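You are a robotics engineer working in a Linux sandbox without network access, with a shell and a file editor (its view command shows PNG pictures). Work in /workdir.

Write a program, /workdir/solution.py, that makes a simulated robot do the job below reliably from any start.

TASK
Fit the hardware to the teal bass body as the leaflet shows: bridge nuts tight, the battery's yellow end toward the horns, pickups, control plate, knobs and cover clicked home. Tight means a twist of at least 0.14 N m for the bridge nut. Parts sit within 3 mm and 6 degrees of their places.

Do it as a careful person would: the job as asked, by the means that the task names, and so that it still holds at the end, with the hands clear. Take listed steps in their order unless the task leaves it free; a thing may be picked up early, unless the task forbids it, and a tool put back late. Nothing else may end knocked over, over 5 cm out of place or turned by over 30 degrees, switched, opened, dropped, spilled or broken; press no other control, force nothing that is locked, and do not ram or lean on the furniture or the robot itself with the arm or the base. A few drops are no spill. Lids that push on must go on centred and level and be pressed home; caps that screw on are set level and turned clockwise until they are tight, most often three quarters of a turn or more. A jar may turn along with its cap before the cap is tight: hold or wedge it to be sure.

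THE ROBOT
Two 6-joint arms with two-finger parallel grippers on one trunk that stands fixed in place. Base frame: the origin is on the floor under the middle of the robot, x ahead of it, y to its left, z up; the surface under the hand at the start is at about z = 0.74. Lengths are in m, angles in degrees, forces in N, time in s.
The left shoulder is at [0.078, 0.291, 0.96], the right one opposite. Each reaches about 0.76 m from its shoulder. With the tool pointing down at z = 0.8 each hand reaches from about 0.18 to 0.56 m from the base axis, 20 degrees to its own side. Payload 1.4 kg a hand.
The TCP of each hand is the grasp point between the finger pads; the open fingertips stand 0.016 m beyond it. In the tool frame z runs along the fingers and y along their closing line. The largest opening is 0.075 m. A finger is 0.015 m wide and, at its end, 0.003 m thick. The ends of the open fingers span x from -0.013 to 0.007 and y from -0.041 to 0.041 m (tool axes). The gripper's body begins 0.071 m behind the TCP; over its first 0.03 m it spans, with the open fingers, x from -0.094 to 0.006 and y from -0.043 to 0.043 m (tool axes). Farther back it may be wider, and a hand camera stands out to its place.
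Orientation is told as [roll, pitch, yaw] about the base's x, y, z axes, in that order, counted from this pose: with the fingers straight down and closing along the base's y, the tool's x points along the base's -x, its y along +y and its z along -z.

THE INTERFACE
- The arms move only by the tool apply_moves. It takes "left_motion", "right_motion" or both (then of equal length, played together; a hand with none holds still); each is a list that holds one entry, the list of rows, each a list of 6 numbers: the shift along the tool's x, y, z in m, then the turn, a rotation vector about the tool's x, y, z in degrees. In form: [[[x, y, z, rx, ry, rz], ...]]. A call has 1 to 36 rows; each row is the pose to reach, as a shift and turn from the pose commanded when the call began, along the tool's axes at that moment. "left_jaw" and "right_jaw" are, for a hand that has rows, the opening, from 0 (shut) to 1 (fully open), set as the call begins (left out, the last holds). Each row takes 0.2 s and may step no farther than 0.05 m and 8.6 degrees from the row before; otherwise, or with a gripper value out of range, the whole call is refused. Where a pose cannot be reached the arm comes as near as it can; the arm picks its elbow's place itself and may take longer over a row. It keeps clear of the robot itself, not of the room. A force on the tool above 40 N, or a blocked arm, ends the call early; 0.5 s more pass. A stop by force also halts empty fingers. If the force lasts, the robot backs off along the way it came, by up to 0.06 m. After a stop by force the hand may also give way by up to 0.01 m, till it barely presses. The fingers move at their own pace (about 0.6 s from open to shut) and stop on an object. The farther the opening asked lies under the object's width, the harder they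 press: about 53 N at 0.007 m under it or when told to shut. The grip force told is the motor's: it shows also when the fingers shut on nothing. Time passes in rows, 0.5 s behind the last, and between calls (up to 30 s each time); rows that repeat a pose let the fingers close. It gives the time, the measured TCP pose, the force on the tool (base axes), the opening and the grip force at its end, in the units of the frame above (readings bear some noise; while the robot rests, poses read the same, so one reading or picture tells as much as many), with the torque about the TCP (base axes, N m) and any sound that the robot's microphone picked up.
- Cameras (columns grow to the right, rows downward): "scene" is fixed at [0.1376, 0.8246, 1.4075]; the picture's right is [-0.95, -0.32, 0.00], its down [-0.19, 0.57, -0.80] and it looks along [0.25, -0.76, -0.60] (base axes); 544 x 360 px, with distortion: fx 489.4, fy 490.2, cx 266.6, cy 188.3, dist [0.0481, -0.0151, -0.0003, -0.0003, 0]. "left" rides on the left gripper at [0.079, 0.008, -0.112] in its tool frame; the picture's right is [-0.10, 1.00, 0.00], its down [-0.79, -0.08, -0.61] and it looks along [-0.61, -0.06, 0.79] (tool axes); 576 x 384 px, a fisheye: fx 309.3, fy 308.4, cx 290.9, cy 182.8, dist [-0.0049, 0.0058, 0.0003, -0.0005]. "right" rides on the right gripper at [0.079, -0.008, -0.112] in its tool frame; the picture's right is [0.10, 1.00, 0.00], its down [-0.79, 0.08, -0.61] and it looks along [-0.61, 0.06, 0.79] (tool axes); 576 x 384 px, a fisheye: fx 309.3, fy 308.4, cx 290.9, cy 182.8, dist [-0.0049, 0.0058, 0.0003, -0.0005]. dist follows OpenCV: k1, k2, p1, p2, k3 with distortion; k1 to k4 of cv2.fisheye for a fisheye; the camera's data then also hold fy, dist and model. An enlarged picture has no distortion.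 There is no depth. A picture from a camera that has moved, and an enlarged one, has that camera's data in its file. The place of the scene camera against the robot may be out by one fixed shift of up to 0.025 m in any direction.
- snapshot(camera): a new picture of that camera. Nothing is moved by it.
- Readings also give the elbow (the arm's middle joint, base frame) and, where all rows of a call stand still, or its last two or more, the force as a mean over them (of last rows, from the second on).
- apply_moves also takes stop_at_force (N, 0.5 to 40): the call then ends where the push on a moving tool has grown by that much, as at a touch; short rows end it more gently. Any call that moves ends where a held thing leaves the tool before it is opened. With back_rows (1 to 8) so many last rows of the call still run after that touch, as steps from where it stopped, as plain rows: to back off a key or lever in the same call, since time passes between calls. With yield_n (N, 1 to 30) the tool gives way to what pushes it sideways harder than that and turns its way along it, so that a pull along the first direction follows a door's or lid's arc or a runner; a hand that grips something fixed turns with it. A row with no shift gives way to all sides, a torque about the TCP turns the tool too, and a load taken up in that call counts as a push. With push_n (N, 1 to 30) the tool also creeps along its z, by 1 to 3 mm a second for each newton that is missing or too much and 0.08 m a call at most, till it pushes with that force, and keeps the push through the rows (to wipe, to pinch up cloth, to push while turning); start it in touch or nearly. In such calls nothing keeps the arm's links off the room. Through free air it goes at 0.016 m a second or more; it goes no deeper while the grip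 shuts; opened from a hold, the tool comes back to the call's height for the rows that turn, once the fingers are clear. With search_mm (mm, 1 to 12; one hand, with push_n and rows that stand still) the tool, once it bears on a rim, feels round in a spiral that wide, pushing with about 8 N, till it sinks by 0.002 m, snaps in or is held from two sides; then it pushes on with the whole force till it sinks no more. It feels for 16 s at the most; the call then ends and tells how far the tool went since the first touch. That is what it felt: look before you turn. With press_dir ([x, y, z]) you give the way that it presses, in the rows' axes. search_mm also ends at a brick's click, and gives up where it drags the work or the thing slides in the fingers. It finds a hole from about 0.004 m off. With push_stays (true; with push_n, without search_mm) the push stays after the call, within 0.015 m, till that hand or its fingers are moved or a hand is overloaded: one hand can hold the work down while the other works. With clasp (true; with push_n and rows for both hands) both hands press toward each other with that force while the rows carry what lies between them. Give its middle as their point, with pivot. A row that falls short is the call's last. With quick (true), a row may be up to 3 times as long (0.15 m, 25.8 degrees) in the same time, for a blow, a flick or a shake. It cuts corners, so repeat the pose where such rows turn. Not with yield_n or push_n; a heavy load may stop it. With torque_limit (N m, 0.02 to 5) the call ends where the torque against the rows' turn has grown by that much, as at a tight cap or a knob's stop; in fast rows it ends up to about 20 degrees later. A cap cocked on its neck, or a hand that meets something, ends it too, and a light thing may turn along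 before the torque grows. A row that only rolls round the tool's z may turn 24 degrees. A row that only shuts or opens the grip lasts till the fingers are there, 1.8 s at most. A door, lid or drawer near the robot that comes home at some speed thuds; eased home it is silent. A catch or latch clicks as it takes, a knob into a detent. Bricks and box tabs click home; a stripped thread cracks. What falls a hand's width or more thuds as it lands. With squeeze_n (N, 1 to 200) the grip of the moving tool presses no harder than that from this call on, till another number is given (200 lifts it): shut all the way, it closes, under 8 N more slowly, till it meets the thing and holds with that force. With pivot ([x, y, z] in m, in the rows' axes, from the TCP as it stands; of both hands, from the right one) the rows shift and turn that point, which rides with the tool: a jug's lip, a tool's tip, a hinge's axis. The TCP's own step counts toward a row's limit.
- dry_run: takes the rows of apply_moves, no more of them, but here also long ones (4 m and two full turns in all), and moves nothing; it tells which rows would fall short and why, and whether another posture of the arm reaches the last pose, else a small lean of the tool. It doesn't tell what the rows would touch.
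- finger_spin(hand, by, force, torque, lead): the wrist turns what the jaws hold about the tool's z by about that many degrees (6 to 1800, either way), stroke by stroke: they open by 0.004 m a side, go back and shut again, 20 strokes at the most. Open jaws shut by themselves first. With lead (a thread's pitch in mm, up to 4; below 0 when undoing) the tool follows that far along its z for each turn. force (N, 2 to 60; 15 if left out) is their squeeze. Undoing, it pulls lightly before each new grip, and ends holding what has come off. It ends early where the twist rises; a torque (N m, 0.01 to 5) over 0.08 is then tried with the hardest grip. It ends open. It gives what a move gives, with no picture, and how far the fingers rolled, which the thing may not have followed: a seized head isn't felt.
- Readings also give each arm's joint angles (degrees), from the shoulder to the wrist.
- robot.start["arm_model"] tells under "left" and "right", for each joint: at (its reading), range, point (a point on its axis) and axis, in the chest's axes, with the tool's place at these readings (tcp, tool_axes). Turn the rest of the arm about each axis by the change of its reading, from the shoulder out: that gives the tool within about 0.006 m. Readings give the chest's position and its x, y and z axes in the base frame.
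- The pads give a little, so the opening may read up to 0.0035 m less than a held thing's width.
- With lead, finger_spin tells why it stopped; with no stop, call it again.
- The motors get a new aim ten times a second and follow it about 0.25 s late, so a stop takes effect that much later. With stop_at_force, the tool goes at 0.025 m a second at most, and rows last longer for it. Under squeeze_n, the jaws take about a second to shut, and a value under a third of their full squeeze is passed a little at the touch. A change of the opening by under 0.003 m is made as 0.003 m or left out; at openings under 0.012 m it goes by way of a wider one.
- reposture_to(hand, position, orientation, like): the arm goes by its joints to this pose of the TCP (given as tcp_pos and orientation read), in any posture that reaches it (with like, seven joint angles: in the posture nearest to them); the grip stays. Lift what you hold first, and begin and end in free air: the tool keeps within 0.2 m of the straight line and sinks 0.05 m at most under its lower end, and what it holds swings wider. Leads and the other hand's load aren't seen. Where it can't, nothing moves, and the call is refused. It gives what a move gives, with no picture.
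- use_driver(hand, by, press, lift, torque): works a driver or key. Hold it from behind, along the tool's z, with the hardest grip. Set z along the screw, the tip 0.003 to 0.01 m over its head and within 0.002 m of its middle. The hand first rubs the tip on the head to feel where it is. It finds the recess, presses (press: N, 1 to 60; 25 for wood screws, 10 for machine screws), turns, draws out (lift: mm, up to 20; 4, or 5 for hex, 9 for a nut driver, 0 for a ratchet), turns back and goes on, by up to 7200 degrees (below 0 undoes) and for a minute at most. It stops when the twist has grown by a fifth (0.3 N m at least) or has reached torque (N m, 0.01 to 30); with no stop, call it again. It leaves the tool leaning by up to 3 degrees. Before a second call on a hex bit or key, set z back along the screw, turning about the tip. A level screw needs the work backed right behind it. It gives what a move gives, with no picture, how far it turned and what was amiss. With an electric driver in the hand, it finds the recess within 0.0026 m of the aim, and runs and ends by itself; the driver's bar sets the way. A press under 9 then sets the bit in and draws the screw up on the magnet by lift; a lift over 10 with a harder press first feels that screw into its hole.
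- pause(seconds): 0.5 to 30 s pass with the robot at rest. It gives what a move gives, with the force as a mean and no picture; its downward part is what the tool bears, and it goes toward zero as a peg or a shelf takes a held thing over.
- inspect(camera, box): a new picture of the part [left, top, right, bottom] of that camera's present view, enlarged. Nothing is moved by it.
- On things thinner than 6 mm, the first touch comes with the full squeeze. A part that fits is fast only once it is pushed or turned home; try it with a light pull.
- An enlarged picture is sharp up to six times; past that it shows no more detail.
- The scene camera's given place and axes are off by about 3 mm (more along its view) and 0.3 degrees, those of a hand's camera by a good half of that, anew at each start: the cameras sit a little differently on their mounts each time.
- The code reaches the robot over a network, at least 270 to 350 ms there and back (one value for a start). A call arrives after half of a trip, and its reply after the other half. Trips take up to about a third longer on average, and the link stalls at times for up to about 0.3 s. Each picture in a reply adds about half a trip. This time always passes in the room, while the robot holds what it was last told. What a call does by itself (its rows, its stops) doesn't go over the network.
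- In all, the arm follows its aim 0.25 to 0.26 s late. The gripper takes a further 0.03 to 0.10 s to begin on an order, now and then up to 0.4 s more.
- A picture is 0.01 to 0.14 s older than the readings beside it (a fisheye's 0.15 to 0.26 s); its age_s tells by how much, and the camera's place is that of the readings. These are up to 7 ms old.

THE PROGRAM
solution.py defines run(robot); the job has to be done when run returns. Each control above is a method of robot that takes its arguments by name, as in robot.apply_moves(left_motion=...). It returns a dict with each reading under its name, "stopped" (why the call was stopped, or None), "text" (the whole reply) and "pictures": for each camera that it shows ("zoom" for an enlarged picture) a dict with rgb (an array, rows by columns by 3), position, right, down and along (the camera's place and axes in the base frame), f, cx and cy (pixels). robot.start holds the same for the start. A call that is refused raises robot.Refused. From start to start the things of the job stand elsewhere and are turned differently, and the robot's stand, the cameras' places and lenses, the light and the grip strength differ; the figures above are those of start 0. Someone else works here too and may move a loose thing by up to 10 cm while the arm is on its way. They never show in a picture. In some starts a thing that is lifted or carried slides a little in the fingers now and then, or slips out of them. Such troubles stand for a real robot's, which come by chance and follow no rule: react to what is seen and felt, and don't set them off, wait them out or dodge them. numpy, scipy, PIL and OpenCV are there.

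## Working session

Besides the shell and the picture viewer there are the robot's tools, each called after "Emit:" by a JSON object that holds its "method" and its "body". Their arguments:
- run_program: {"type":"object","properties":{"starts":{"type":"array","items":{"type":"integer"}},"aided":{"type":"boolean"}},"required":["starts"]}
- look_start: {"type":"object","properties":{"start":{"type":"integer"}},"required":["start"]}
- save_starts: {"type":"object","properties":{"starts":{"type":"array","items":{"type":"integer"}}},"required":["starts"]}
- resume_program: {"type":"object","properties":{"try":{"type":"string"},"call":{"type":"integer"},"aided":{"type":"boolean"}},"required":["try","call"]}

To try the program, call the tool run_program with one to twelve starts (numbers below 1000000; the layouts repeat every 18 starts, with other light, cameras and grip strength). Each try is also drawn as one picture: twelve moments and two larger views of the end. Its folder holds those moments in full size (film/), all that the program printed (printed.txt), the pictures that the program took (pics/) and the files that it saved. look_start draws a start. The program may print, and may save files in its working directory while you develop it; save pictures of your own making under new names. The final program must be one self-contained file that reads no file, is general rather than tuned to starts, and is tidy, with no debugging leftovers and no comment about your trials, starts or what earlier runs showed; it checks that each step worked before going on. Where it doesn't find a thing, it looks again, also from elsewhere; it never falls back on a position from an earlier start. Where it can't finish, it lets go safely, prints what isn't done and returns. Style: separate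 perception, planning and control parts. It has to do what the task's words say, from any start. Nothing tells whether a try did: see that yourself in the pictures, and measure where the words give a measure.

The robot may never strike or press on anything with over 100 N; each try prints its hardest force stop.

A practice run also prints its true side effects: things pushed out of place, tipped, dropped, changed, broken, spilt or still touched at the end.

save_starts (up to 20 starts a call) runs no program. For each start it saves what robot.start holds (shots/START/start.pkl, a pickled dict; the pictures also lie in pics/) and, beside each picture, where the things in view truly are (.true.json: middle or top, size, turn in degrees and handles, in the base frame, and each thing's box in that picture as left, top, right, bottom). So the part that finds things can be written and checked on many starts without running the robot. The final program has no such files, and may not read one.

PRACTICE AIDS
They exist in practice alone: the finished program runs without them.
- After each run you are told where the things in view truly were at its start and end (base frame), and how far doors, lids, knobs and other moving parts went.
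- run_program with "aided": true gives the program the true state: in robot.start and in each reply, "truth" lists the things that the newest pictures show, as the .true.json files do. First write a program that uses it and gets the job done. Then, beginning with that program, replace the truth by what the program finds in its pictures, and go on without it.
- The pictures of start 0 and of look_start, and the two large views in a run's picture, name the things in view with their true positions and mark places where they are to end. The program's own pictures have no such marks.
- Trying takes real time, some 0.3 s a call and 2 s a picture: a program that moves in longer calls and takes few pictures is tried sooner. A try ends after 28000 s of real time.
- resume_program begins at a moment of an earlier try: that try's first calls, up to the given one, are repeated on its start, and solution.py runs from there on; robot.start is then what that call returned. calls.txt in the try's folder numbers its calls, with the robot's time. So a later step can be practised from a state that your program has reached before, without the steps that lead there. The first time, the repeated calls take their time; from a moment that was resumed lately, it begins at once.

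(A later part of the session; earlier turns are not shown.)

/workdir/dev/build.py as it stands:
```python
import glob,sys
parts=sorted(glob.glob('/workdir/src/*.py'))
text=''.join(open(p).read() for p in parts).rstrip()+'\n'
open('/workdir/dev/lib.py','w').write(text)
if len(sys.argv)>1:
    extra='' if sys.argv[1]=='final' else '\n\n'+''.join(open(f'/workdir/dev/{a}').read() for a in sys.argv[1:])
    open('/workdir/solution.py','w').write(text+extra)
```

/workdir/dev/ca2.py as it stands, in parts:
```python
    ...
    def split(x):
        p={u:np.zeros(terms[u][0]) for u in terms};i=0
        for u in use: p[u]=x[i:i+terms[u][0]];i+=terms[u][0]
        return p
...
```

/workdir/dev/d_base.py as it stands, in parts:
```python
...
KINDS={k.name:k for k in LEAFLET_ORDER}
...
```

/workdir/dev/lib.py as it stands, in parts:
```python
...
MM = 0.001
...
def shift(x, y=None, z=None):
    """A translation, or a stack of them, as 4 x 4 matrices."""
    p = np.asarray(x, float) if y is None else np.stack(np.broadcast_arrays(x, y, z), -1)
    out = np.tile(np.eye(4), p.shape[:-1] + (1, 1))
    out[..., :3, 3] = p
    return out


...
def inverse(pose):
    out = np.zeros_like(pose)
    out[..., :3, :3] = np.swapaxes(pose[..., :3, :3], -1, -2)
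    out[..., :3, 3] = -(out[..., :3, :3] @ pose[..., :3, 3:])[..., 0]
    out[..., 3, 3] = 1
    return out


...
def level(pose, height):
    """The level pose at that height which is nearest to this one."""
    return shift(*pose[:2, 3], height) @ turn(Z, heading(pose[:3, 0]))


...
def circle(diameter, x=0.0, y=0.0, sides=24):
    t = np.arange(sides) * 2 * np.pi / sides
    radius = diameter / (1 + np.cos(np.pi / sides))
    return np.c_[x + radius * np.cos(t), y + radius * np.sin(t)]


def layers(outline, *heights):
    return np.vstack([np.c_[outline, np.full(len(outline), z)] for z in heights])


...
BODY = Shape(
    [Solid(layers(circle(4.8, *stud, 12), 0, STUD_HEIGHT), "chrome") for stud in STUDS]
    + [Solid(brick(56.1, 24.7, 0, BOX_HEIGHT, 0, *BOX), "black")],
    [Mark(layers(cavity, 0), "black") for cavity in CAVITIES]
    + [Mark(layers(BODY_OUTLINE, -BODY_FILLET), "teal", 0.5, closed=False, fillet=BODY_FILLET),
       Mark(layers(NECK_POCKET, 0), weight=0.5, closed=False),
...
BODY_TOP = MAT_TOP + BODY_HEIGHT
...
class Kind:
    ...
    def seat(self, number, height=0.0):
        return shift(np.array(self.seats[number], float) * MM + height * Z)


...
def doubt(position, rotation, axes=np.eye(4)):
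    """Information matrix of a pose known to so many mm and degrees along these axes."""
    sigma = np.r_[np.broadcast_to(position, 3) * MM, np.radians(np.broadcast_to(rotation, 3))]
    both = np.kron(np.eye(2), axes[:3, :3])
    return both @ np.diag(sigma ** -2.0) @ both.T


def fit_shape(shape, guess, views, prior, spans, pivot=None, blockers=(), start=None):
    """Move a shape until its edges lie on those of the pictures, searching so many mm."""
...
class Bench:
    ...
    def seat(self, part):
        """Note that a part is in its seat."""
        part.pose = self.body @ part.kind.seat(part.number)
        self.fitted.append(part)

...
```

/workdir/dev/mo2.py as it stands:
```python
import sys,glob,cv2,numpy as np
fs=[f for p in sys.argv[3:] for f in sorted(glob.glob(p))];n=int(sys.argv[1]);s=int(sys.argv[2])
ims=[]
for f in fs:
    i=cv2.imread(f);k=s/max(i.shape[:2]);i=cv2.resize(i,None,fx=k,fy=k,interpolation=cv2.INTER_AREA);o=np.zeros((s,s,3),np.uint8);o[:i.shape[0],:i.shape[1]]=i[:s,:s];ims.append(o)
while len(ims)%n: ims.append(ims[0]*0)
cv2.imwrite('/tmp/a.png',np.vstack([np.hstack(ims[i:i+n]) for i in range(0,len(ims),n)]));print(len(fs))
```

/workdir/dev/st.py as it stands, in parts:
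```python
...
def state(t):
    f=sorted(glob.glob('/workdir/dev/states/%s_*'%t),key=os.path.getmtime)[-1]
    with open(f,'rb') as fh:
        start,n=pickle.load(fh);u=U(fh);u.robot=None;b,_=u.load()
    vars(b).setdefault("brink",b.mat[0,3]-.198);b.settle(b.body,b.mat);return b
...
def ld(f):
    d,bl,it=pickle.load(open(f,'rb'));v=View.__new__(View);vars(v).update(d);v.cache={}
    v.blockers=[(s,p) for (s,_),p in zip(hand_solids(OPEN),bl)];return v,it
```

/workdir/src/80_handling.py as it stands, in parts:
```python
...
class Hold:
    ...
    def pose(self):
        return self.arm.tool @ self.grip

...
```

```bash
cd /workdir; sed -n '147,152p;208,216p;314,375p' runs/046_start60/log.txt | cut -c1-175; ls runs/046_start60/o_*aim.png | tail -42 | tr '\n' ' '
```

```text
== saddle 0
  study [814|1048] saddle (467 428 747) T89 s0.76 n 3 sup 0.67 col 1.00 sure 2.2
  plan DRAG [814|1073] left r5.4 (-110.9 45.9 0.0) 0 149
  sight (-0.7 0.7 0.2) 0.5 deg sup 0.79
   bear 3 (-3.3 -1.3 -8.8) 1.2 deg F (-2 -1 1)
  TROUBLE [835|1093] the saddle is not where it was
== saddle 0
  exam yellow (452 428 760) 23 ['saddle (465 430 747) T89 s0.75']
find 117 missing {} exams 27 [1106|1509] ['saddle (465 430 747) T89 s0.75']
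  study [1116|1523] saddle (462 428 747) T89 s0.75 n 3 sup 0.53 col 1.00 sure 2.4
  plan [1116|1534] left ROUGH c4.8 r4.8 w17 o36 -36>-36 rest (436 272 759)
  sight (-1.0 1.8 1.2) 1.4 deg sup 0.44
  study [1142|1554] saddle (447 277 759) T89 s0.75 n 2 sup 0.76 col 1.00 sure 1.8
  plan [1142|1557] left  c8.6 r1.5 w16 o27 22>-53 rest (385 -47 792)
  sight (-0.8 0.9 -0.1) 3.0 deg sup 0.72
   aim off (0.0 0.1 7.5 -0.4 0.1 0.2) held (-0.2 -0.6 -0.1 -0.1 0.2 -0.1) 0.72 seat (-0.7 0.1 -1.7) 0.39 
   aim off (0.3 2.6 -0.8 0.5 -0.0 0.3) held (0.1 0.0 -0.2 0.0 -0.1 0.0) 0.72 seat (-0.2 -0.8 0.3) 0.32 
   aim off (-0.4 0.3 -0.3 0.0 0.2 -0.0) held (-0.5 -0.1 0.9 -0.1 0.0 0.1) 0.71 seat (-0.2 -0.6 0.2) 0.34 
   aim off (-1.1 -1.6 0.6 -0.1 0.4 -0.1) held (0.1 0.1 -0.1 -0.0 -0.0 0.1) 0.70 seat (0.1 -0.7 -0.5) 0.42 
   aim off (1.4 1.9 -1.4 0.2 0.0 0.3) held (0.3 -0.0 -0.1 -0.1 -0.1 -0.0) 0.71 seat (-0.3 -1.2 1.0) 0.32 
   aim off (-0.5 0.7 1.2 0.1 -0.5 -0.4) held (-0.9 -0.1 0.6 0.2 0.1 -0.1) 0.71 seat (-1.0 0.1 -0.9) 0.45 
   aim off (-0.6 -1.1 0.9 0.3 0.8 0.1) held (0.4 0.1 -0.1 0.0 -0.1 0.0) 0.70 seat (0.2 -0.3 -1.7) 0.49 
   aim off (-0.4 -1.0 1.4 -0.1 -0.2 -0.1) held (0.5 0.1 -0.8 0.0 -0.1 0.0) 0.69 seat (-1.0 0.5 -2.1) 0.46 
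   aim off (-2.1 -1.7 -1.0 0.1 0.3 0.4) held (1.0 -0.3 -1.4 -0.0 0.0 -0.1) 0.69 seat (-0.0 -1.1 0.2) 0.42 
   aim off (0.2 -0.8 1.9 -0.4 0.2 -0.3) held (-0.3 0.1 0.4 0.2 -0.0 0.1) 0.71 seat (0.2 -0.3 -2.1) 0.37 
   aim off (-0.3 -0.6 0.6 0.5 -0.3 -0.1) held (0.7 -0.1 -1.4 -0.0 0.0 0.0) 0.70 seat (-0.9 0.1 -1.2) 0.44 
   aim off (-0.1 -0.2 -0.3 0.2 0.7 0.3) held (0.6 0.1 -1.0 -0.0 -0.0 0.0) 0.70 seat (0.6 -1.0 -0.3) 0.32 
   aim off (0.5 1.5 -1.1 0.4 0.0 -0.1) held (-0.4 0.1 0.5 0.1 -0.0 0.1) 0.73 seat (0.5 -1.3 0.5) 0.33 
   aim off (0.6 0.5 -1.3 -0.0 0.1 -0.0) held (-0.2 -0.2 0.6 0.1 -0.0 -0.1) 0.72 seat (-0.3 -1.2 1.1) 0.32 
  TROUBLE [1568|1913] the seat of the battery does not show
  held (0.2 1.1 0.1 0.5 1.0 0.4) 0.73 w16.2
Trying again: the seat of the battery does not show.
== battery 0
  study [1591|1934] battery (520 -234 765) T0 s0.67 n 2 sup 0.73 col 1.00 sure 9.0
  plan [1591|1934] right  c5.5 r1.5 w17 o28 -23>-22 
  sight (0.8 0.3 0.5) 0.6 deg sup 0.70
  held (-1.1 0.5 -1.4 0.0 1.3 0.5) 0.79 w16.2
   aim off (2.1 -1.6 11.8 -0.4 -0.5 0.1) held (-0.5 -1.7 0.1 0.0 0.2 -0.2) 0.71 seat (-1.0 1.0 26.0) 0.44 
   aim off (-1.4 -1.1 4.4 -0.3 0.3 -0.2) held (-0.3 -0.3 -0.2 0.1 -0.0 0.2) 0.75 seat (-0.1 -0.0 26.1) 0.45 
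   aim off (0.2 -1.6 0.8 -0.0 -0.5 0.4) held (0.1 0.5 0.3 -0.3 -0.0 -0.1) 0.75 seat (-0.6 0.9 25.1) 0.44 
   aim off (0.5 1.7 -0.4 0.2 0.2 0.3) held (0.7 -0.0 -0.2 -0.2 -0.0 -0.3) 0.75 seat (0.6 -0.6 25.6) 0.34 
   aim off (0.7 -2.7 0.5 0.1 -0.1 0.0) held (-0.4 -0.4 -0.4 -0.1 0.0 -0.1) 0.77 seat (-0.1 0.7 25.7) 0.50 
   aim off (0.3 -0.2 0.2 -0.1 -0.4 -0.1) held (0.5 0.2 0.0 0.0 -0.1 -0.0) 0.75 seat (-0.5 0.6 25.2) 0.45 
   aim off (-0.8 0.8 -0.1 0.0 -0.0 -0.1) held (0.2 -0.1 -0.4 -0.0 0.0 -0.0) 0.74 seat (-0.3 0.5 25.6) 0.48 
   aim off (0.7 1.5 0.1 0.3 -0.4 -0.0) held (0.1 0.4 -0.4 0.1 -0.1 0.1) 0.77 seat (-0.2 0.4 25.8) 0.47 
   aim off (-0.5 -0.8 0.1 -0.1 -0.1 0.3) held (0.2 -0.2 0.2 0.0 -0.1 -0.1) 0.78 seat (0.5 -0.3 25.4) 0.39 
   aim off (1.2 -0.6 0.2 -0.1 -0.2 -0.2) held (-0.1 0.2 -0.4 0.1 0.0 -0.0) 0.75 seat (-0.2 0.2 25.6) 0.49 
   aim off (0.9 0.2 -0.1 -0.1 -0.2 0.1) held (0.4 -0.1 0.0 -0.1 0.0 -0.1) 0.75 seat (-0.1 -0.0 25.8) 0.40 
   aim off (0.1 1.3 0.2 0.0 -0.1 -0.3) held (-0.1 0.1 -0.2 -0.0 -0.1 0.1) 0.78 seat (-0.1 0.3 25.9) 0.46 
   aim off (0.4 -2.9 0.7 -0.4 -0.2 0.4) held (-0.0 0.0 -0.2 0.1 0.0 0.0) 0.78 seat (0.1 0.9 25.4) 0.50 
   aim off (0.4 2.7 -0.2 -0.0 -0.8 -0.2) held (0.7 0.3 -0.0 0.0 -0.0 0.0) 0.73 seat (-0.6 0.6 25.2) 0.42 
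   aim off (-2.1 -2.3 0.7 -0.2 -0.1 -0.1) held (-0.0 -0.5 -0.7 -0.0 -0.0 -0.1) 0.76 seat (-0.3 0.7 25.4) 0.51 
   aim off (0.7 -2.3 0.0 -0.4 -0.2 0.4) held (0.6 -0.1 -0.3 -0.2 0.1 -0.0) 0.73 seat (-0.5 0.7 25.0) 0.44 
   aim off (-0.7 1.7 -0.3 0.5 -0.4 -0.1) held (0.0 0.0 -0.7 0.1 -0.1 0.0) 0.75 seat (0.1 0.2 25.7) 0.47 
   aim off (0.9 0.4 0.4 0.3 -0.8 -0.0) held (0.1 -0.1 -0.1 0.1 0.0 0.0) 0.76 seat (-0.4 0.6 25.6) 0.45 
   aim off (0.8 1.3 -0.2 0.2 -0.4 -0.1) held (0.2 0.1 -0.2 -0.0 0.0 0.0) 0.76 seat (-0.1 -0.1 26.0) 0.44 
   aim off (-3.2 -1.9 0.8 -0.4 0.4 -0.2) held (-0.0 0.2 -0.2 0.1 -0.1 0.1) 0.77 seat (-0.2 0.5 25.5) 0.51 
   aim off (1.1 -2.2 -0.6 0.0 -0.3 0.0) held (0.5 -0.3 0.1 -0.1 0.1 -0.2) 0.73 seat (-0.3 0.3 25.9) 0.49 
   aim off (0.5 2.7 0.3 -0.5 -0.1 -0.2) held (-0.2 0.0 -0.3 0.1 -0.0 -0.0) 0.77 seat (-0.2 -0.1 25.8) 0.43 
  TROUBLE [1745|2055] the battery does not enter its seat
  held (0.9 1.3 1.3 0.9 -1.4 0.5) 0.81 w16.2
Trying again: the battery does not enter its seat.
== battery 0
  study [1770|2074] battery (518 -234 765) T0 s0.67 n 2 sup 0.69 col 1.00 sure 9.0
  plan [1770|2078] right  c6.0 r0.7 w17 o28 0>0 rest (265 49 792)
  sight (1.0 2.1 0.7) 1.5 deg sup 0.73
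  held (-1.0 0.7 0.3 0.2 0.3 0.3) 0.75 w16.3
  held (-0.1 -1.7 -0.9 -0.7 -0.1 -0.6) 0.70 w16.3
  plan [1789|2092] left  c1.8 r1.0 w17 o28 0>0 
  sight (1.2 0.8 -0.1) 0.5 deg sup 0.72
  held (-0.0 -0.6 -0.2 0.3 0.1 -0.1) 0.67 w16.2
   aim off (2.0 2.4 18.0 -1.2 0.2 0.9) held (0.5 -0.7 -1.5 0.1 -1.9 -0.1) 0.65 seat (0.1 -0.2 -1.2) 0.46 
   aim off (-0.2 2.0 1.6 1.2 -0.3 -0.6) held (-0.8 -0.2 1.1 -0.0 1.9 0.1) 0.67 seat (0.4 -1.4 -0.1) 0.74 
   aim off (-0.1 -0.0 -9.3 -0.2 -0.3 -0.1) held (0.0 -0.4 0.1 -0.0 0.2 0.1) 0.59 seat (-0.4 -1.6 -0.9) 0.68 
  measure [1819|2113] -1.4 col 1.00 [([0.237, -0.014, 0.785], 0)]
CHECKPOINT battery call 1820 t 3818.2
== battery cover 0
runs/046_start60/o_204_aim.png runs/046_start60/o_205_aim.png runs/046_start60/o_206_aim.png runs/046_start60/o_207_aim.png runs/046_start60/o_208_aim.png runs/046_start60/o_209_aim.png runs/046_start60/o_210_aim.png runs/046_start60/o_211_aim.png runs/046_start60/o_212_aim.png runs/046_start60/o_213_aim.png runs/046_start60/o_214_aim.png runs/046_start60/o_215_aim.png runs/046_start60/o_216_aim.png runs/046_start60/o_217_aim.png runs/046_start60/o_218_aim.png runs/046_start60/o_219_aim.png runs/046_start60/o_220_aim.png runs/046_start60/o_221_aim.png runs/046_start60/o_222_aim.png runs/046_start60/o_223_aim.png runs/046_start60/o_232_aim.png runs/046_start60/o_233_aim.png runs/046_start60/o_234_aim.png runs/046_start60/o_239_aim.png runs/046_start60/o_240_aim.png runs/046_start60/o_241_aim.png runs/046_start60/o_242_aim.png runs/046_start60/o_243_aim.png runs/046_start60/o_244_aim.png runs/046_start60/o_245_aim.png runs/046_start60/o_246_aim.png runs/046_start60/o_247_aim.png runs/046_start60/o_248_aim.png runs/046_start60/o_249_aim.png runs/046_start60/o_250_aim.png runs/046_start60/o_251_aim.png runs/046_start60/o_252_aim.png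 runs/046_start60/o_253_aim.png runs/046_start60/o_254_aim.png runs/046_start60/o_255_aim.png runs/046_start60/o_256_aim.png runs/046_start60/o_257_aim.png 
```

```bash
cd /workdir; ls runs/046_start60/o_1[89]*aim.png | tr '\n' ' '; python3 dev/mo2.py 3 520 runs/046_start60/o_18[57]_aim.png runs/046_start60/o_190_aim.png runs/046_start60/o_20[35]_aim.png runs/046_start60/o_233_aim.png
```

```text
runs/046_start60/o_182_aim.png runs/046_start60/o_183_aim.png runs/046_start60/o_184_aim.png runs/046_start60/o_185_aim.png runs/046_start60/o_186_aim.png runs/046_start60/o_187_aim.png runs/046_start60/o_188_aim.png runs/046_start60/o_189_aim.png runs/046_start60/o_190_aim.png runs/046_start60/o_191_aim.png runs/046_start60/o_192_aim.png runs/046_start60/o_193_aim.png runs/046_start60/o_194_aim.png runs/046_start60/o_195_aim.png runs/046_start60/o_196_aim.png 6
```

View /tmp/a.png

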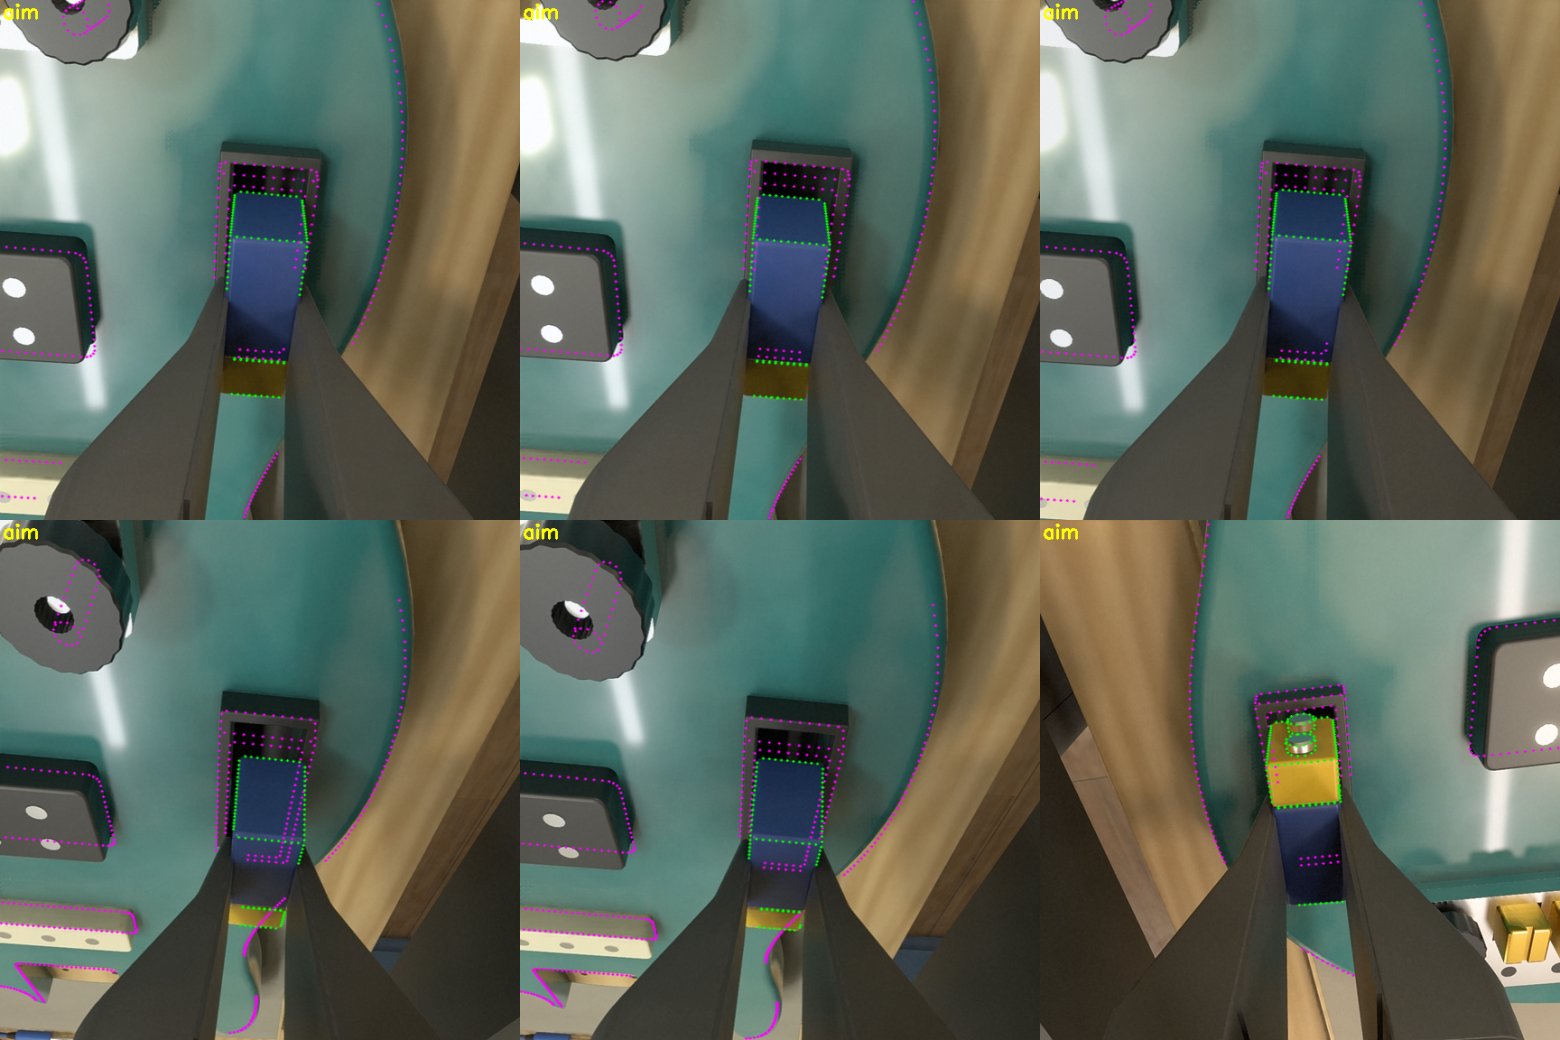

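```bash
cd /workdir; python3 dev/build.py; cat > dev/s4.py <<'EOF'
from st import *
import re,collections,time
R=collections.defaultdict(list)
for f in sys.argv[1:]:
    files=sorted(glob.glob(f+'/v_*_aim.pkl'));i=-1;n=0
    for l in open(f+'/log.txt'):
        if l.startswith('CHECKPOINT'): b=state(l.split()[-1])
        if l.startswith('=='): kind=KINDS[' '.join(l.split()[1:-1])];number=int(l.split()[-1]);n=0
        if l.startswith('   aim off'):
            i+=1;n+=1
            if n>3 and n%5: continue
            v,P=ld(files[i]);body=P[0];ride=body@inverse(b.body)
            bl=[(p.kind.shape,ride@p.pose,MM) for p in b.fitted]+[(kind.shape,P[1],MM)]
            pivot=(body@kind.seat(number))[:3,3];guess=level(body,BODY_TOP);t=time.time()
            base=fit_shape(BODY,body,[v],doubt(1.5,.3),(1,.7,.5),pivot,bl)
            fits=[fit_shape(BODY,shift(d*MM)@guess,[v],doubt(1.5,.3),(3,2,1.5,1,.7,.5),pivot,bl) for d in layers(circle(9,sides=6),0)]
            best=max(fits,key=lambda f:f.support*f.length);d=(best.pose@kind.seat(number)-body@kind.seat(number))[:3,3]*1e3
            R[kind.name].append((base.support,best.support,np.linalg.norm(d[:2])))
            if best.support>base.support+.05 and np.linalg.norm(d[:2])>1.2: print(files[i][8:],kind.name,'%.2f L%.0f -> %.2f L%.0f'%(base.support,base.length*1e3,best.support,best.length*1e3),d.round(1),'%.1fs'%(time.time()-t))
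for k,x in R.items():
    x=np.array(x);print(k,len(x),np.percentile(x[:,0],[5,25,50]).round(2),np.percentile(x[:,1],[5,25,50]).round(2))
EOF
cd dev; export OMP_NUM_THREADS=1; (python3 s4.py ../runs/046_start{60,56,57} > /tmp/a.txt 2>&1 &  python3 s4.py ../runs/046_start{73,76,63} >/tmp/b.txt 2>&1; wait); cat /tmp/a.txt /tmp/b.txt
```

```text
046_start60/v_164_aim.pkl knob 0.65 L17 -> 0.72 L23 [ 1.3 -3.9  2.7] 0.3s
046_start60/v_182_aim.pkl battery 0.47 L189 -> 0.70 L277 [-0.3 -5.  -0.6] 0.4s
046_start60/v_183_aim.pkl battery 0.41 L165 -> 0.64 L239 [-0.5 -5.9  2.1] 0.4s
046_start60/v_184_aim.pkl battery 0.35 L202 -> 0.65 L241 [-0.5 -5.2 -0. ] 0.4s
046_start60/v_186_aim.pkl battery 0.51 L150 -> 0.69 L230 [-0.5 -5.6  0.9] 0.3s
046_start60/v_191_aim.pkl battery 0.51 L152 -> 0.69 L227 [-0.4 -5.3 -0.1] 0.3s
046_start60/v_196_aim.pkl battery 0.40 L153 -> 0.65 L234 [-0.5 -4.9 -1. ] 0.4s
046_start60/v_202_aim.pkl battery 0.48 L262 -> 0.66 L393 [-0.2 -6.  -0.3] 0.5s
046_start60/v_203_aim.pkl battery 0.47 L252 -> 0.67 L368 [-0.3 -5.9 -0.1] 0.5s
046_start60/v_204_aim.pkl battery 0.35 L306 -> 0.49 L383 [-1.8 -3.6 -3.6] 0.5s
046_start60/v_206_aim.pkl battery 0.48 L223 -> 0.69 L344 [-0.3 -6.9 -0.2] 0.5s
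046_start60/v_211_aim.pkl battery 0.49 L233 -> 0.68 L355 [-0.3 -6.7 -0.2] 0.4s
046_start60/v_216_aim.pkl battery 0.52 L238 -> 0.68 L334 [-0.4 -7.1  0.2] 0.5s
046_start60/v_221_aim.pkl battery 0.51 L213 -> 0.68 L333 [-0.4 -6.9  0.1] 0.4s
046_start60/v_232_aim.pkl battery 0.48 L178 -> 0.71 L173 [-0.  -1.9  0.9] 0.4s
046_start56/v_116_aim.pkl saddle 0.00 L0 -> 0.39 L19 [-2.6  3.4 -2.4] 0.2s
046_start56/v_155_aim.pkl knob 0.00 L0 -> 0.44 L71 [-5.1  0.7  0.2] 0.1s
046_start57/v_067_aim.pkl saddle 0.00 L0 -> 0.18 L27 [-2.4  4.   0.1] 0.1s
046_start57/v_075_aim.pkl saddle 0.00 L0 -> 0.18 L23 [ 1.5  3.3 -0.6] 0.1s
046_start57/v_111_aim.pkl knob 0.00 L0 -> 0.77 L28 [-3.6  4.1 -0.8] 0.1s
046_start57/v_112_aim.pkl knob 0.00 L0 -> 0.30 L80 [-3.8 -1.7 -0.3] 0.1s
046_start57/v_113_aim.pkl knob 0.00 L0 -> 0.76 L26 [-2.9  2.6 -0.3] 0.2s
wide pickup 9 [0.82 0.83 0.83] [0.6  0.71 0.82]
slim pickup 9 [0.77 0.78 0.81] [0.52 0.56 0.77]
bridge 9 [0.79 0.79 0.81] [0.46 0.49 0.52]
bridge nut 29 [0.5  0.56 0.65] [0.37 0.44 0.51]
saddle 37 [0.   0.76 0.81] [0.14 0.6  0.78]
control plate 11 [0.56 0.69 0.74] [0.38 0.42 0.53]
knob 27 [0.   0.53 0.65] [0.19 0.37 0.48]
battery 22 [0.36 0.48 0.51] [0.43 0.55 0.66]
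battery cover 12 [0.75 0.76 0.79] [0.36 0.5  0.69]
046_start73/v_090_aim.pkl saddle 0.62 L41 -> 0.68 L40 [-2.4 -0.9  1.6] 0.2s
046_start73/v_097_aim.pkl saddle 0.65 L129 -> 0.71 L128 [-5.5 -0.2  3. ] 0.2s
046_start73/v_138_aim.pkl knob 0.00 L0 -> 0.22 L82 [-4.8  0.1 -0.5] 0.1s
046_start76/v_076_aim.pkl saddle 0.00 L0 -> 0.71 L12 [-3.9  1.6  0.2] 0.2s
046_start76/v_111_aim.pkl knob 0.00 L0 -> 0.74 L66 [-3.6 -0.4  0.7] 0.2s
046_start76/v_112_aim.pkl knob 0.00 L0 -> 0.53 L114 [-4.5 -1.   1.2] 0.2s
046_start76/v_113_aim.pkl knob 0.00 L0 -> 0.54 L100 [-4.6 -0.9  0.1] 0.1s
046_start76/v_173_aim.pkl battery cover 0.60 L90 -> 0.71 L122 [ 1.4  2.1 -4.4] 0.3s
046_start63/v_076_aim.pkl saddle 0.00 L0 -> 0.44 L19 [ 2.4  4.9 -0.3] 0.1s
046_start63/v_111_aim.pkl control plate 0.39 L152 -> 0.54 L231 [-2.2 -0.6 -1.7] 0.3s
046_start63/v_118_aim.pkl knob 0.00 L0 -> 0.54 L132 [-4.9 -0.2  2.4] 0.2s
046_start63/v_119_aim.pkl knob 0.00 L0 -> 0.57 L130 [-5.3  0.6  2.2] 0.2s
046_start63/v_120_aim.pkl knob 0.00 L0 -> 0.33 L25 [-2.4  5.1  0. ] 0.2s
wide pickup 9 [0.82 0.83 0.84] [0.55 0.64 0.67]
slim pickup 9 [0.77 0.8  0.83] [0.6  0.72 0.76]
bridge 9 [0.73 0.75 0.79] [0.46 0.51 0.55]
bridge nut 20 [0.51 0.78 0.8 ] [0.3  0.63 0.79]
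saddle 37 [0.5  0.76 0.79] [0.39 0.59 0.77]
control plate 9 [0.49 0.68 0.72] [0.35 0.47 0.54]
knob 34 [0.   0.57 0.72] [0.24 0.34 0.5 ]
battery 6 [0.72 0.72 0.73] [0.43 0.47 0.6 ]
battery cover 6 [0.59 0.61 0.69] [0.6  0.65 0.7 ]
```

```bash
cd /workdir; cat src/30_shapes.py src/40_models.py; sed -n 1,94p src/50_views.py
```

```text
# ======================================================================================
# Models: shapes made of convex solids, with the edges that a camera can see of them
# ======================================================================================

# How the colour changes from a material to what usually lies beside it (red, green, blue).
CONTRAST = {"black": (1, 1, 1), "brass": (-1, -0.4, 1.4), "yellow": (-1, -0.4, 1.4),
            "blue": (1, 0.5, -1.2), "cream": (-1, -1, -0.5), "teal": (1, -0.5, -0.3),
            "spot": (-1, -1, -1), "grey": (1, 0.3, -0.7),
            "chrome": (0, 0, 0), "steel": (0, 0, 0), "any": (0, 0, 0)}


def rounded(length, width, radius=0.0, x=0.0, y=0.0):
    """Corners of a rectangle, counterclockwise, with rounded corners."""
    arc = np.radians(np.linspace(0, 90, 5 if radius else 1))
    points = [np.c_[x + sx * (length / 2 - radius) + radius * np.cos(arc + k * np.pi / 2),
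                    y + sy * (width / 2 - radius) + radius * np.sin(arc + k * np.pi / 2)]
              for k, (sx, sy) in enumerate([(1, 1), (-1, 1), (-1, -1), (1, -1)])]
    return np.vstack(points)


def circle(diameter, x=0.0, y=0.0, sides=24):
    t = np.arange(sides) * 2 * np.pi / sides
    radius = diameter / (1 + np.cos(np.pi / sides))
    return np.c_[x + radius * np.cos(t), y + radius * np.sin(t)]


def layers(outline, *heights):
    return np.vstack([np.c_[outline, np.full(len(outline), z)] for z in heights])


def brick(length, width, low, high, radius=0.0, x=0.0, y=0.0):
    """Core of a box whose edges are all rounded by that radius."""
    outline = rounded(length - 2 * radius, width - 2 * radius, 0, x, y)
    return layers(outline, low + radius, high - radius)


class Solid:
    """The convex hull of some points (mm), grown by a radius."""

    def __init__(self, points, material="any", radius=0.0):
        hull = ConvexHull(np.asarray(points, float) * MM)
        self.material, self.radius = material, radius * MM
        self.corners = hull.points[hull.vertices]
        self.facets = hull.points[hull.simplices]
        self.normals = hull.equations[:, :3]
        self.planes = np.unique(hull.equations.round(7), axis=0) - [0, 0, 0, self.radius]
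        self.creases = []
        for i, others in enumerate(hull.neighbors):
            for k, j in enumerate(others):
                if j > i and angle(self.normals[i], self.normals[j]) > 1:
                    a, b = hull.points[np.delete(hull.simplices[i], k)]
                    self.creases.append((a, b, self.normals[i], self.normals[j]))

    def depth(self, points):
        """How far the points lie inside (below zero: about how far outside)."""
        return -(points @ self.planes[:, :3].T + self.planes[:, 3]).max(-1)

    def hides(self, eye, points, margin=0.0):
        rate = (points - eye) @ self.planes[:, :3].T
        start = self.planes[:, :3] @ eye + self.planes[:, 3] - margin
        when = -start / np.where(np.abs(rate) < 1e-12, 1e-12, rate)
        enter = np.where(rate < 0, when, 0).max(-1)
        return enter < np.where(rate < 0, 1, np.minimum(when, 1)).min(-1)


@dataclass
class Mark:
    """A line drawn on a face (mm), counterclockwise round its material, seen from outside."""
    points: np.ndarray
    material: str = "any"
    weight: float = 1.0
    normal: tuple = (0, 0, 1)
    closed: bool = True
    fillet: float = 0.0


@dataclass
class Edges:
    points: np.ndarray
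    along: np.ndarray
    outward: np.ndarray
    weight: np.ndarray
    contrast: np.ndarray

    def __getitem__(self, keep):
        return Edges(*(column[keep] for column in vars(self).values()))


class Shape:
    """Solids and marks, sampled along their edges and over their faces."""

    def __init__(self, solids, marks=(), step=2.0, creases=0.5):
        self.solids, self.marks, self.step = list(solids), list(marks), step * MM
        rows = []
        for owner, solid in enumerate(self.solids):
            for a, b, first, second in solid.creases:
                sharp = creases if angle(first, second) > 50 else 0.0
                rows += self._sample(a, b, first, second, solid.radius, 1.0, sharp, owner,
                                     solid.material)
        for mark in marks:
            points, normal = mark.points * MM, np.array(mark.normal, float)
            count = len(points) - (not mark.closed)
            for a, b in zip(points[:count], np.roll(points, -1, 0)):
                rows += self._sample(a, b, normal, unit(np.cross(b - a, normal)),
                                     mark.fillet * MM, mark.weight, 0.0, -1, mark.material)
        columns = [np.array(column) for column in zip(*rows)]
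        point, _, first, second, radius, _, _, owners, _ = columns
        materials = np.array([solid.material for solid in self.solids] + [""])[owners]
        keep = np.ones(len(rows), bool)
        for owner, solid in enumerate(self.solids):
            one, other = (solid.depth(point + a * (radius[:, None] + 0.2 * MM) - b * 0.2 * MM) > 0
                          for a, b in ((first, second), (second, first)))
            buried = np.where(materials == solid.material, one | other, one & other)
            keep &= ~buried | np.isin(owners, (owner, -1))
        (self.point, self.along, self.first, self.second, self.radius, self.weight, self.sharp,
         self.owner, self.contrast) = (column[keep] for column in columns)
        if self.solids:
            self._sample_faces()

    def _sample(self, a, b, first, second, radius, weight, sharp, owner, material):
        length = np.linalg.norm(b - a)
        count = max(1, round(length / self.step))
        share = weight * length / count / self.step
        return [(a + (b - a) * (k + 0.5) / count, unit(b - a), first, second, radius, share,
                 sharp, owner, unit(CONTRAST[material])) for k in range(count)]

    def _sample_faces(self, count=240):
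        facets = np.vstack([solid.facets for solid in self.solids])
        normals = np.vstack([solid.normals for solid in self.solids])
        owners = np.concatenate([[k] * len(s.facets) for k, s in enumerate(self.solids)])
        area = np.linalg.norm(np.cross(facets[:, 1] - facets[:, 0], facets[:, 2] - facets[:, 0]),
                              axis=1)
        pick = np.searchsorted(np.cumsum(area) / area.sum(), (np.arange(count) + 0.5) / count)
        mix = np.random.default_rng(0).dirichlet([1.5] * 3, count)
        radius = np.array([solid.radius for solid in self.solids])[owners[pick], None]
        points = (facets[pick] * mix[..., None]).sum(1) + radius * normals[pick]
        free = np.max([s.depth(points + 0.2 * MM * normals[pick]) for s in self.solids], 0) < 0
        self.skin, self.skin_normal = points[free], normals[pick][free]
        self.skin_owner = owners[pick][free]
        self.hull = np.vstack([solid.corners + solid.radius * 0.85 * np.sign(
            solid.corners - solid.corners.mean(0)) for solid in self.solids])
        self.reach = np.linalg.norm(self.hull, axis=1).max()

    def depth(self, points):
        return np.max([solid.depth(points) for solid in self.solids], 0)

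    def hides(self, eye, points, margin=0.0):
        hidden = np.zeros(len(points), bool)
        for solid in self.solids:
            hidden |= solid.hides(eye, points, margin)
        return hidden

    def _unhidden(self, eye, points, owner):
        seen = np.ones(len(points), bool)
        for k, solid in enumerate(self.solids):
            others = owner != k
            if others.any():
                seen[others] &= ~solid.hides(eye, points[others], -0.15 * MM)
        return seen

    def edges(self, eye):
        """The outlines, creases and marks that show from this point of the shape's frame."""
        sight = unit(eye - self.point)
        a, b = (self.first * sight).sum(1), (self.second * sight).sum(1)
        mark = self.owner < 0
        rim = np.where(mark, (self.radius > 0) & (a > 0.1) & (b < 0.05), a * b < 0)
        flat = mark & (self.radius == 0) & (a > 0.15)
        crease = ~mark & (a > 0.12) & (b > 0.12) & (self.sharp > 0)
        keep = np.flatnonzero(rim | flat | crease)
        middle = unit(self.first[keep] + self.second[keep])
        side = unit(np.cross(self.along[keep], sight[keep]))
        side *= np.sign((side * middle).sum(1, keepdims=True))
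        crease, flat = crease[keep], flat[keep]
        outward = np.where(crease[:, None], middle, side)
        points = self.point[keep] + self.radius[keep, None] * outward
        edges = Edges(points, self.along[keep],
                      np.where(flat[:, None], self.second[keep], outward),
                      self.weight[keep] * np.where(crease, self.sharp[keep], 1.0),
                      self.contrast[keep] * ~crease[:, None])
        return edges[self._unhidden(eye, points, self.owner[keep])]

    def faces(self, eye):
        """Points of the faces that show from there, and the solid that each lies on."""
        facing = (unit(eye - self.skin) * self.skin_normal).sum(1) > 0.2
        points, owner = self.skin[facing], self.skin_owner[facing]
        seen = self._unhidden(eye, points, owner)
        return points[seen], owner[seen]


# ======================================================================================
# Models: the hand, the bass body and its hardware
# ======================================================================================

TIP = 0.016
OPEN = 0.075

# Sections of a finger (mm): tool z, far and near edge along x, inner and outer face along y.
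FINGER_SECTIONS = [(15, -6.9, 7.2, 0.1, 2.35), (-10.6, -25.2, 7.2, 0.1, 6.8),
                   (-27, -41.2, 7.2, 1.5, 13.5), (-43, -70.4, 2.3, 3.1, 23.9),
                   (-62, -95, 7, 3.1, 26)]


def finger_shape(side, sections):
    return Shape([Solid([(x, side * y, z) for z, far, near, inner, outer in pair
                         for x in (far, near) for y in (inner, outer)], "black")
                  for pair in zip(sections, sections[1:])], step=1.5, creases=0)


FINGERS = {side: finger_shape(side, FINGER_SECTIONS) for side in (1, -1)}
FINGER_ENDS = {side: finger_shape(side, FINGER_SECTIONS[:3]) for side in (1, -1)}
RAILS = Shape([Solid(brick(104, 90, -100, -61, x=-44), "black")], step=50)


def hand_solids(opening):
    """What a hand's own camera sees of it, in the tool's frame."""
    return [(FINGERS[s], shift(0, s * opening / 2, 0)) for s in (1, -1)] + [(RAILS, np.eye(4))]


def spline(points, parts=4):
    points, count = np.array(points, float), len(points)
    run = np.r_[0, np.cumsum(np.linalg.norm(np.diff(points, axis=0), axis=1) ** 0.5)]
    at = np.interp(np.linspace(0, count - 1, parts * (count - 1) + 1), np.arange(count), run)
    return CubicSpline(run, points)(at)


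# The body's frame has its origin in the top face and x toward the horns.
BODY_HEIGHT, BODY_FILLET = 0.040, 4.7
BODY_OUTLINE = spline([
    (152.4, 27.7), (146.1, 34.6), (136.7, 42.6), (136.3, 59.2), (149.7, 71.5), (170.5, 80.3),
    (190.5, 87.9), (194.1, 95), (184.1, 103.6), (159.9, 107.3), (125.2, 105.9), (90.5, 99),
    (55.1, 93.9), (19.9, 99.4), (-15.3, 111.2), (-50.3, 123.6), (-89.9, 127), (-124.6, 120.1),
    (-157.6, 97.5), (-181.6, 63.4), (-194, 19.5), (-197.4, -25), (-192.8, -64.2),
    (-175.4, -96.6), (-147.6, -120.7), (-99.8, -132.8), (-60.6, -129.8), (-20.7, -117.9),
    (19.2, -102.9), (54.9, -96.2), (90.3, -101), (119.9, -103.3), (146.9, -99.1),
    (157.3, -90.4), (150.2, -79.8), (135.6, -68.5), (123.7, -54.6), (128.3, -39.4),
    (141.5, -31.9), (152.4, -30.7)])
NECK_POCKET = np.array([(150, 27.9), (87.5, 27.9), (84.5, 24.9), (84.5, -24.9), (87.5, -27.9),
                        (150, -27.9)])
CAVITIES = [rounded(37.2, 91.2, 3.4, -55.5), rounded(21.2, 91.2, 3.4, 24.5),
            rounded(109.2, 23.2, 4.3, -85.5, -100)]
STUDS, STUD_HEIGHT = [(-135.5, -54), (-135.5, 54)], 20.5
BOX, BOX_HEIGHT = (-75.5, 95), 8

BODY = Shape(
    [Solid(layers(circle(4.8, *stud, 12), 0, STUD_HEIGHT), "chrome") for stud in STUDS]
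    + [Solid(brick(56.1, 24.7, 0, BOX_HEIGHT, 0, *BOX), "black")],
    [Mark(layers(cavity, 0), "black") for cavity in CAVITIES]
    + [Mark(layers(BODY_OUTLINE, -BODY_FILLET), "teal", 0.5, closed=False, fillet=BODY_FILLET),
       Mark(layers(NECK_POCKET, 0), weight=0.5, closed=False),
       Mark(layers(rounded(50.5, 19.1, 0, *BOX), BOX_HEIGHT), "black")], step=2.5)
BODY_BLOCK = Shape([Solid(layers(BODY_OUTLINE[::4] * 1.03, -40, 0))], step=50)


# The mat's frame has its origin in the top face, 159 mm behind the front edge, and x toward
# the leaflet. The platform is the robot's own, in the base frame.
TABLE_TOP, MAT_TOP = 0.74, 0.752
BODY_TOP = MAT_TOP + BODY_HEIGHT
MAT = Shape([Solid(brick(525, 779, -12, 0, x=103.5))], step=6, creases=1)
LEAFLET = Shape([Solid([(x, y, z) for x, z in ((171.4, 0), (325.5, 272.5), (360, 0))
                        for y in (-211, 211)])], step=6, creases=1)
MAT_LINES = Shape(LEAFLET.solids, [Mark(layers(rounded(517, 771, 0, 103.5), 0), "grey")], 6, 1)
SURROUNDINGS = Shape([Solid(brick(700, 500, -12, 70, x=100, y=side * 820)) for side in (1, -1)]
                     + [Solid(brick(500, 2000, -12, 270, x=630))], step=200)
PLATFORM_FRONT = 0.1605
COLUMNS = [Solid(layers(circle(100, 60, y, 12), 860, 1000)) for y in (-300, 300)]
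PLATFORM = Shape([Solid(brick(2 * PLATFORM_FRONT / MM, 920, 799, 860))] + COLUMNS, step=200)
PLATFORM_CORE = Shape([Solid(brick(288, 920, 799, 860))] + COLUMNS, step=200)

# ======================================================================================
# Perception: pictures, and fitting shapes to their edges
# ======================================================================================

class View:
    """A picture with its lens, the camera's place and the things known to block its sight."""

    def __init__(self, picture):
        self.rgb = np.asarray(picture["rgb"])
        self.size = np.array(self.rgb.shape[1::-1])
        u, _, v = np.linalg.svd(np.array([picture[k] for k in ("right", "down", "along")], float))
        self.pose = frame(*(u @ v), picture["position"])
        self.focal = np.array([picture["f"], picture.get("fy", picture["f"])], float)
        self.centre = np.array([picture["cx"], picture["cy"]], float)
        self.lens, self.dist = picture.get("model"), np.array(picture.get("dist", []), float)
        self.hand = self.read = self.local = None
        self.blockers = []
        self.white = np.ones(3)
        self.cache = {}

    @property
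    def eye(self):
        return self.pose[:3, 3]

    def _pixels(self, local):
        x, y, z, k = local[..., 0], local[..., 1], local[..., 2], self.dist
        if self.lens == "fisheye":
            r = np.hypot(x, y) + 1e-12
            t = np.arctan2(r, z)
            gain = t * np.polyval(np.r_[k[::-1], 1], t * t) / r
            return np.stack([x * gain, y * gain], -1) * self.focal + self.centre
        x, y = x / np.maximum(z, 1e-4), y / np.maximum(z, 1e-4)
        if self.lens:
            r = np.minimum(x * x + y * y, 1.5)
            gain = 1 + r * (k[0] + r * (k[1] + r * k[4]))
            x, y = (x * gain + 2 * k[2] * x * y + k[3] * (r + 2 * x * x),
                    y * gain + 2 * k[3] * x * y + k[2] * (r + 2 * y * y))
        return np.stack([x, y], -1) * self.focal + self.centre

    def project(self, points):
        return self._pixels((np.asarray(points, float) - self.eye) @ self.pose[:3, :3])

    def rays(self, pixels):
        """Directions (base axes) in which these pixels look."""
        flat = (np.asarray(pixels, float) - self.centre) / self.focal
        guess = flat.copy()
        for _ in range(5):
            r = np.linalg.norm(guess, axis=-1, keepdims=True) + 1e-12
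            local = np.concatenate([guess * np.sin(r) / r, np.cos(r)] if self.lens == "fisheye"
                                   else [guess, np.ones_like(r)], -1)
            guess += flat - (self._pixels(local) - self.centre) / self.focal
        return unit(local) @ self.pose[:3, :3].T

    def ground(self, pixels, height):
        """Where these pixels lie on the level at that height."""
        rays = self.rays(pixels)
        return self.eye + rays * (height - self.eye[2]) / np.minimum(rays[..., 2:], -0.05)

    def scale(self, point):
        """Pixels per metre at that point."""
        local = apply(inverse(self.pose), point)
        depth = np.linalg.norm(local) if self.lens == "fisheye" else max(local[2], 0.02)
        return self.focal[0] / depth

    def shows(self, points, border=3, blockers=()):
        pixels = self.project(points)
        seen = ((pixels > border) & (pixels < self.size - 1 - border)).all(-1)
        mine = [(shape, self.pose @ pose, 1.5 * MM) for shape, pose in self.blockers]
        for shape, pose, margin in mine + list(blockers):
            if seen.any():
                back = inverse(pose)
                seen[seen] = ~shape.hides(apply(back, self.eye), apply(back, points[seen]), margin)
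        return seen

    def clear(self):
        """The pixels that the camera's own hand does not cover."""
        if "clear" not in self.cache:
            columns, rows = (np.arange(1.5, n, 4) for n in self.size)
            far = self.eye + self.rays(np.stack(np.meshgrid(columns, rows), -1).reshape(-1, 2))
            mask = self.shows(far, 0).reshape(len(rows), -1).astype(np.uint8)
            mask = cv2.erode(mask, np.ones((3, 3), np.uint8))
            self.cache["clear"] = cv2.resize(mask, tuple(self.size.tolist())) > 0
        return self.cache["clear"]

    def balance(self, white):
        self.white, self.cache = white, {}

    def smooth(self, octave):
        """The picture in balanced colours, blurred for steps of 2 ** octave pixels."""
        if octave not in self.cache:
            image = self.rgb.astype(np.float32) * (self.white.mean() / self.white).astype("f")
            self.cache[octave] = cv2.GaussianBlur(image, (0, 0), 0.55 * 2 ** octave)
        return self.cache[octave]
```

```bash
cd /workdir; sed -n 1,60p src/54_body.py; grep -n "see_seat" src/*.py
```

```text
# ======================================================================================
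# Perception: the bass body, and the arms' errors as measured against it
# ======================================================================================

class Grid:
    """Square cells over the workplace; rows run along the base's x."""

    LOW, HIGH = np.array([-0.3, -0.9]), np.array([1.1, 0.9])

    def __init__(self, cell):
        self.cell = cell
        self.shape = tuple(np.round((self.HIGH - self.LOW) / cell).astype(int))

    def place(self, index):
        return self.LOW + (np.asarray(index) + 0.5) * self.cell

    def index(self, points):
        cells = ((points[..., :2] - self.LOW) / self.cell).astype(int)
        return tuple(np.clip(cells[..., k], 0, self.shape[k] - 1) for k in (0, 1))

    def points(self, height):
        places = self.place(np.stack(np.indices(self.shape), -1))
        return np.concatenate([places, np.full(self.shape + (1,), height)], -1)

    def fill(self, image, outline, value):
        cells = (outline[:, :2] - self.LOW) / self.cell - 0.5
        cv2.fillPoly(image, [np.round(cells[:, ::-1] * 16).astype(np.int32)], value, shift=4)

    def lay_out(self, view, image, height):
        """An image of that view spread over the level at this height; zero where unseen."""
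        points = self.points(height)
        ahead = (points - view.eye) @ view.pose[:3, 2] > 0.03
        pixels = np.where(ahead[..., None], view.project(points), -9).astype(np.float32)
        return cv2.remap(image.astype(np.float32), pixels, None, cv2.INTER_LINEAR)


def teal(view):
    red, green, blue = np.moveaxis(view.smooth(0) + 8, -1, 0)
    return (green > 1.15 * red) & (blue > 1.1 * red) & (blue < 1.25 * green) & (green > 40)


def spot_body(views, height):
    """The level pose at which the body's outline and cavities best match the teal in view."""
    grid, half = Grid(0.005), 50
    seen = sum(grid.lay_out(view, view.clear() * (teal(view) - 0.4), height) for view in views)
    best = (0.0, None)
    for yaw in range(0, 360, 5):
        def cells(outline):
            turned = outline * MM @ turn(Z, yaw)[:2, :2].T / grid.cell + half
            return [np.round(turned[:, ::-1] * 16).astype(np.int32)]
        pattern = np.zeros((2 * half + 1,) * 2, np.float32)
        cv2.polylines(pattern, cells(BODY_OUTLINE), True, -1, 12, shift=4)
        cv2.fillPoly(pattern, cells(BODY_OUTLINE * 1.03), 1, shift=4)
        for hollow in CAVITIES + [NECK_POCKET]:
            cv2.fillPoly(pattern, cells(hollow), -1, shift=4)
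        score = cv2.matchTemplate(seen, pattern, cv2.TM_CCORR)
        if score.max() > best[0]:
            x, y = grid.place(np.array(np.unravel_index(score.argmax(), score.shape)) + half)
            best = (score.max(), shift(x, y, height) @ turn(Z, yaw))
    return best[1]
src/80_handling.py:198:    def see_seat(self, view, kind, number, hidden):
src/80_handling.py:225:        seat = self.see_seat(view, kind, number, [(kind.shape, hold.pose, MM)])
src/80_handling.py:292:        seat = self.see_seat(view, kind, part.number, [])
src/80_handling.py:373:        way = shift((self.see_seat(view, NUT, part.number, []) - part.pose)[:3, 3]) @ way
```

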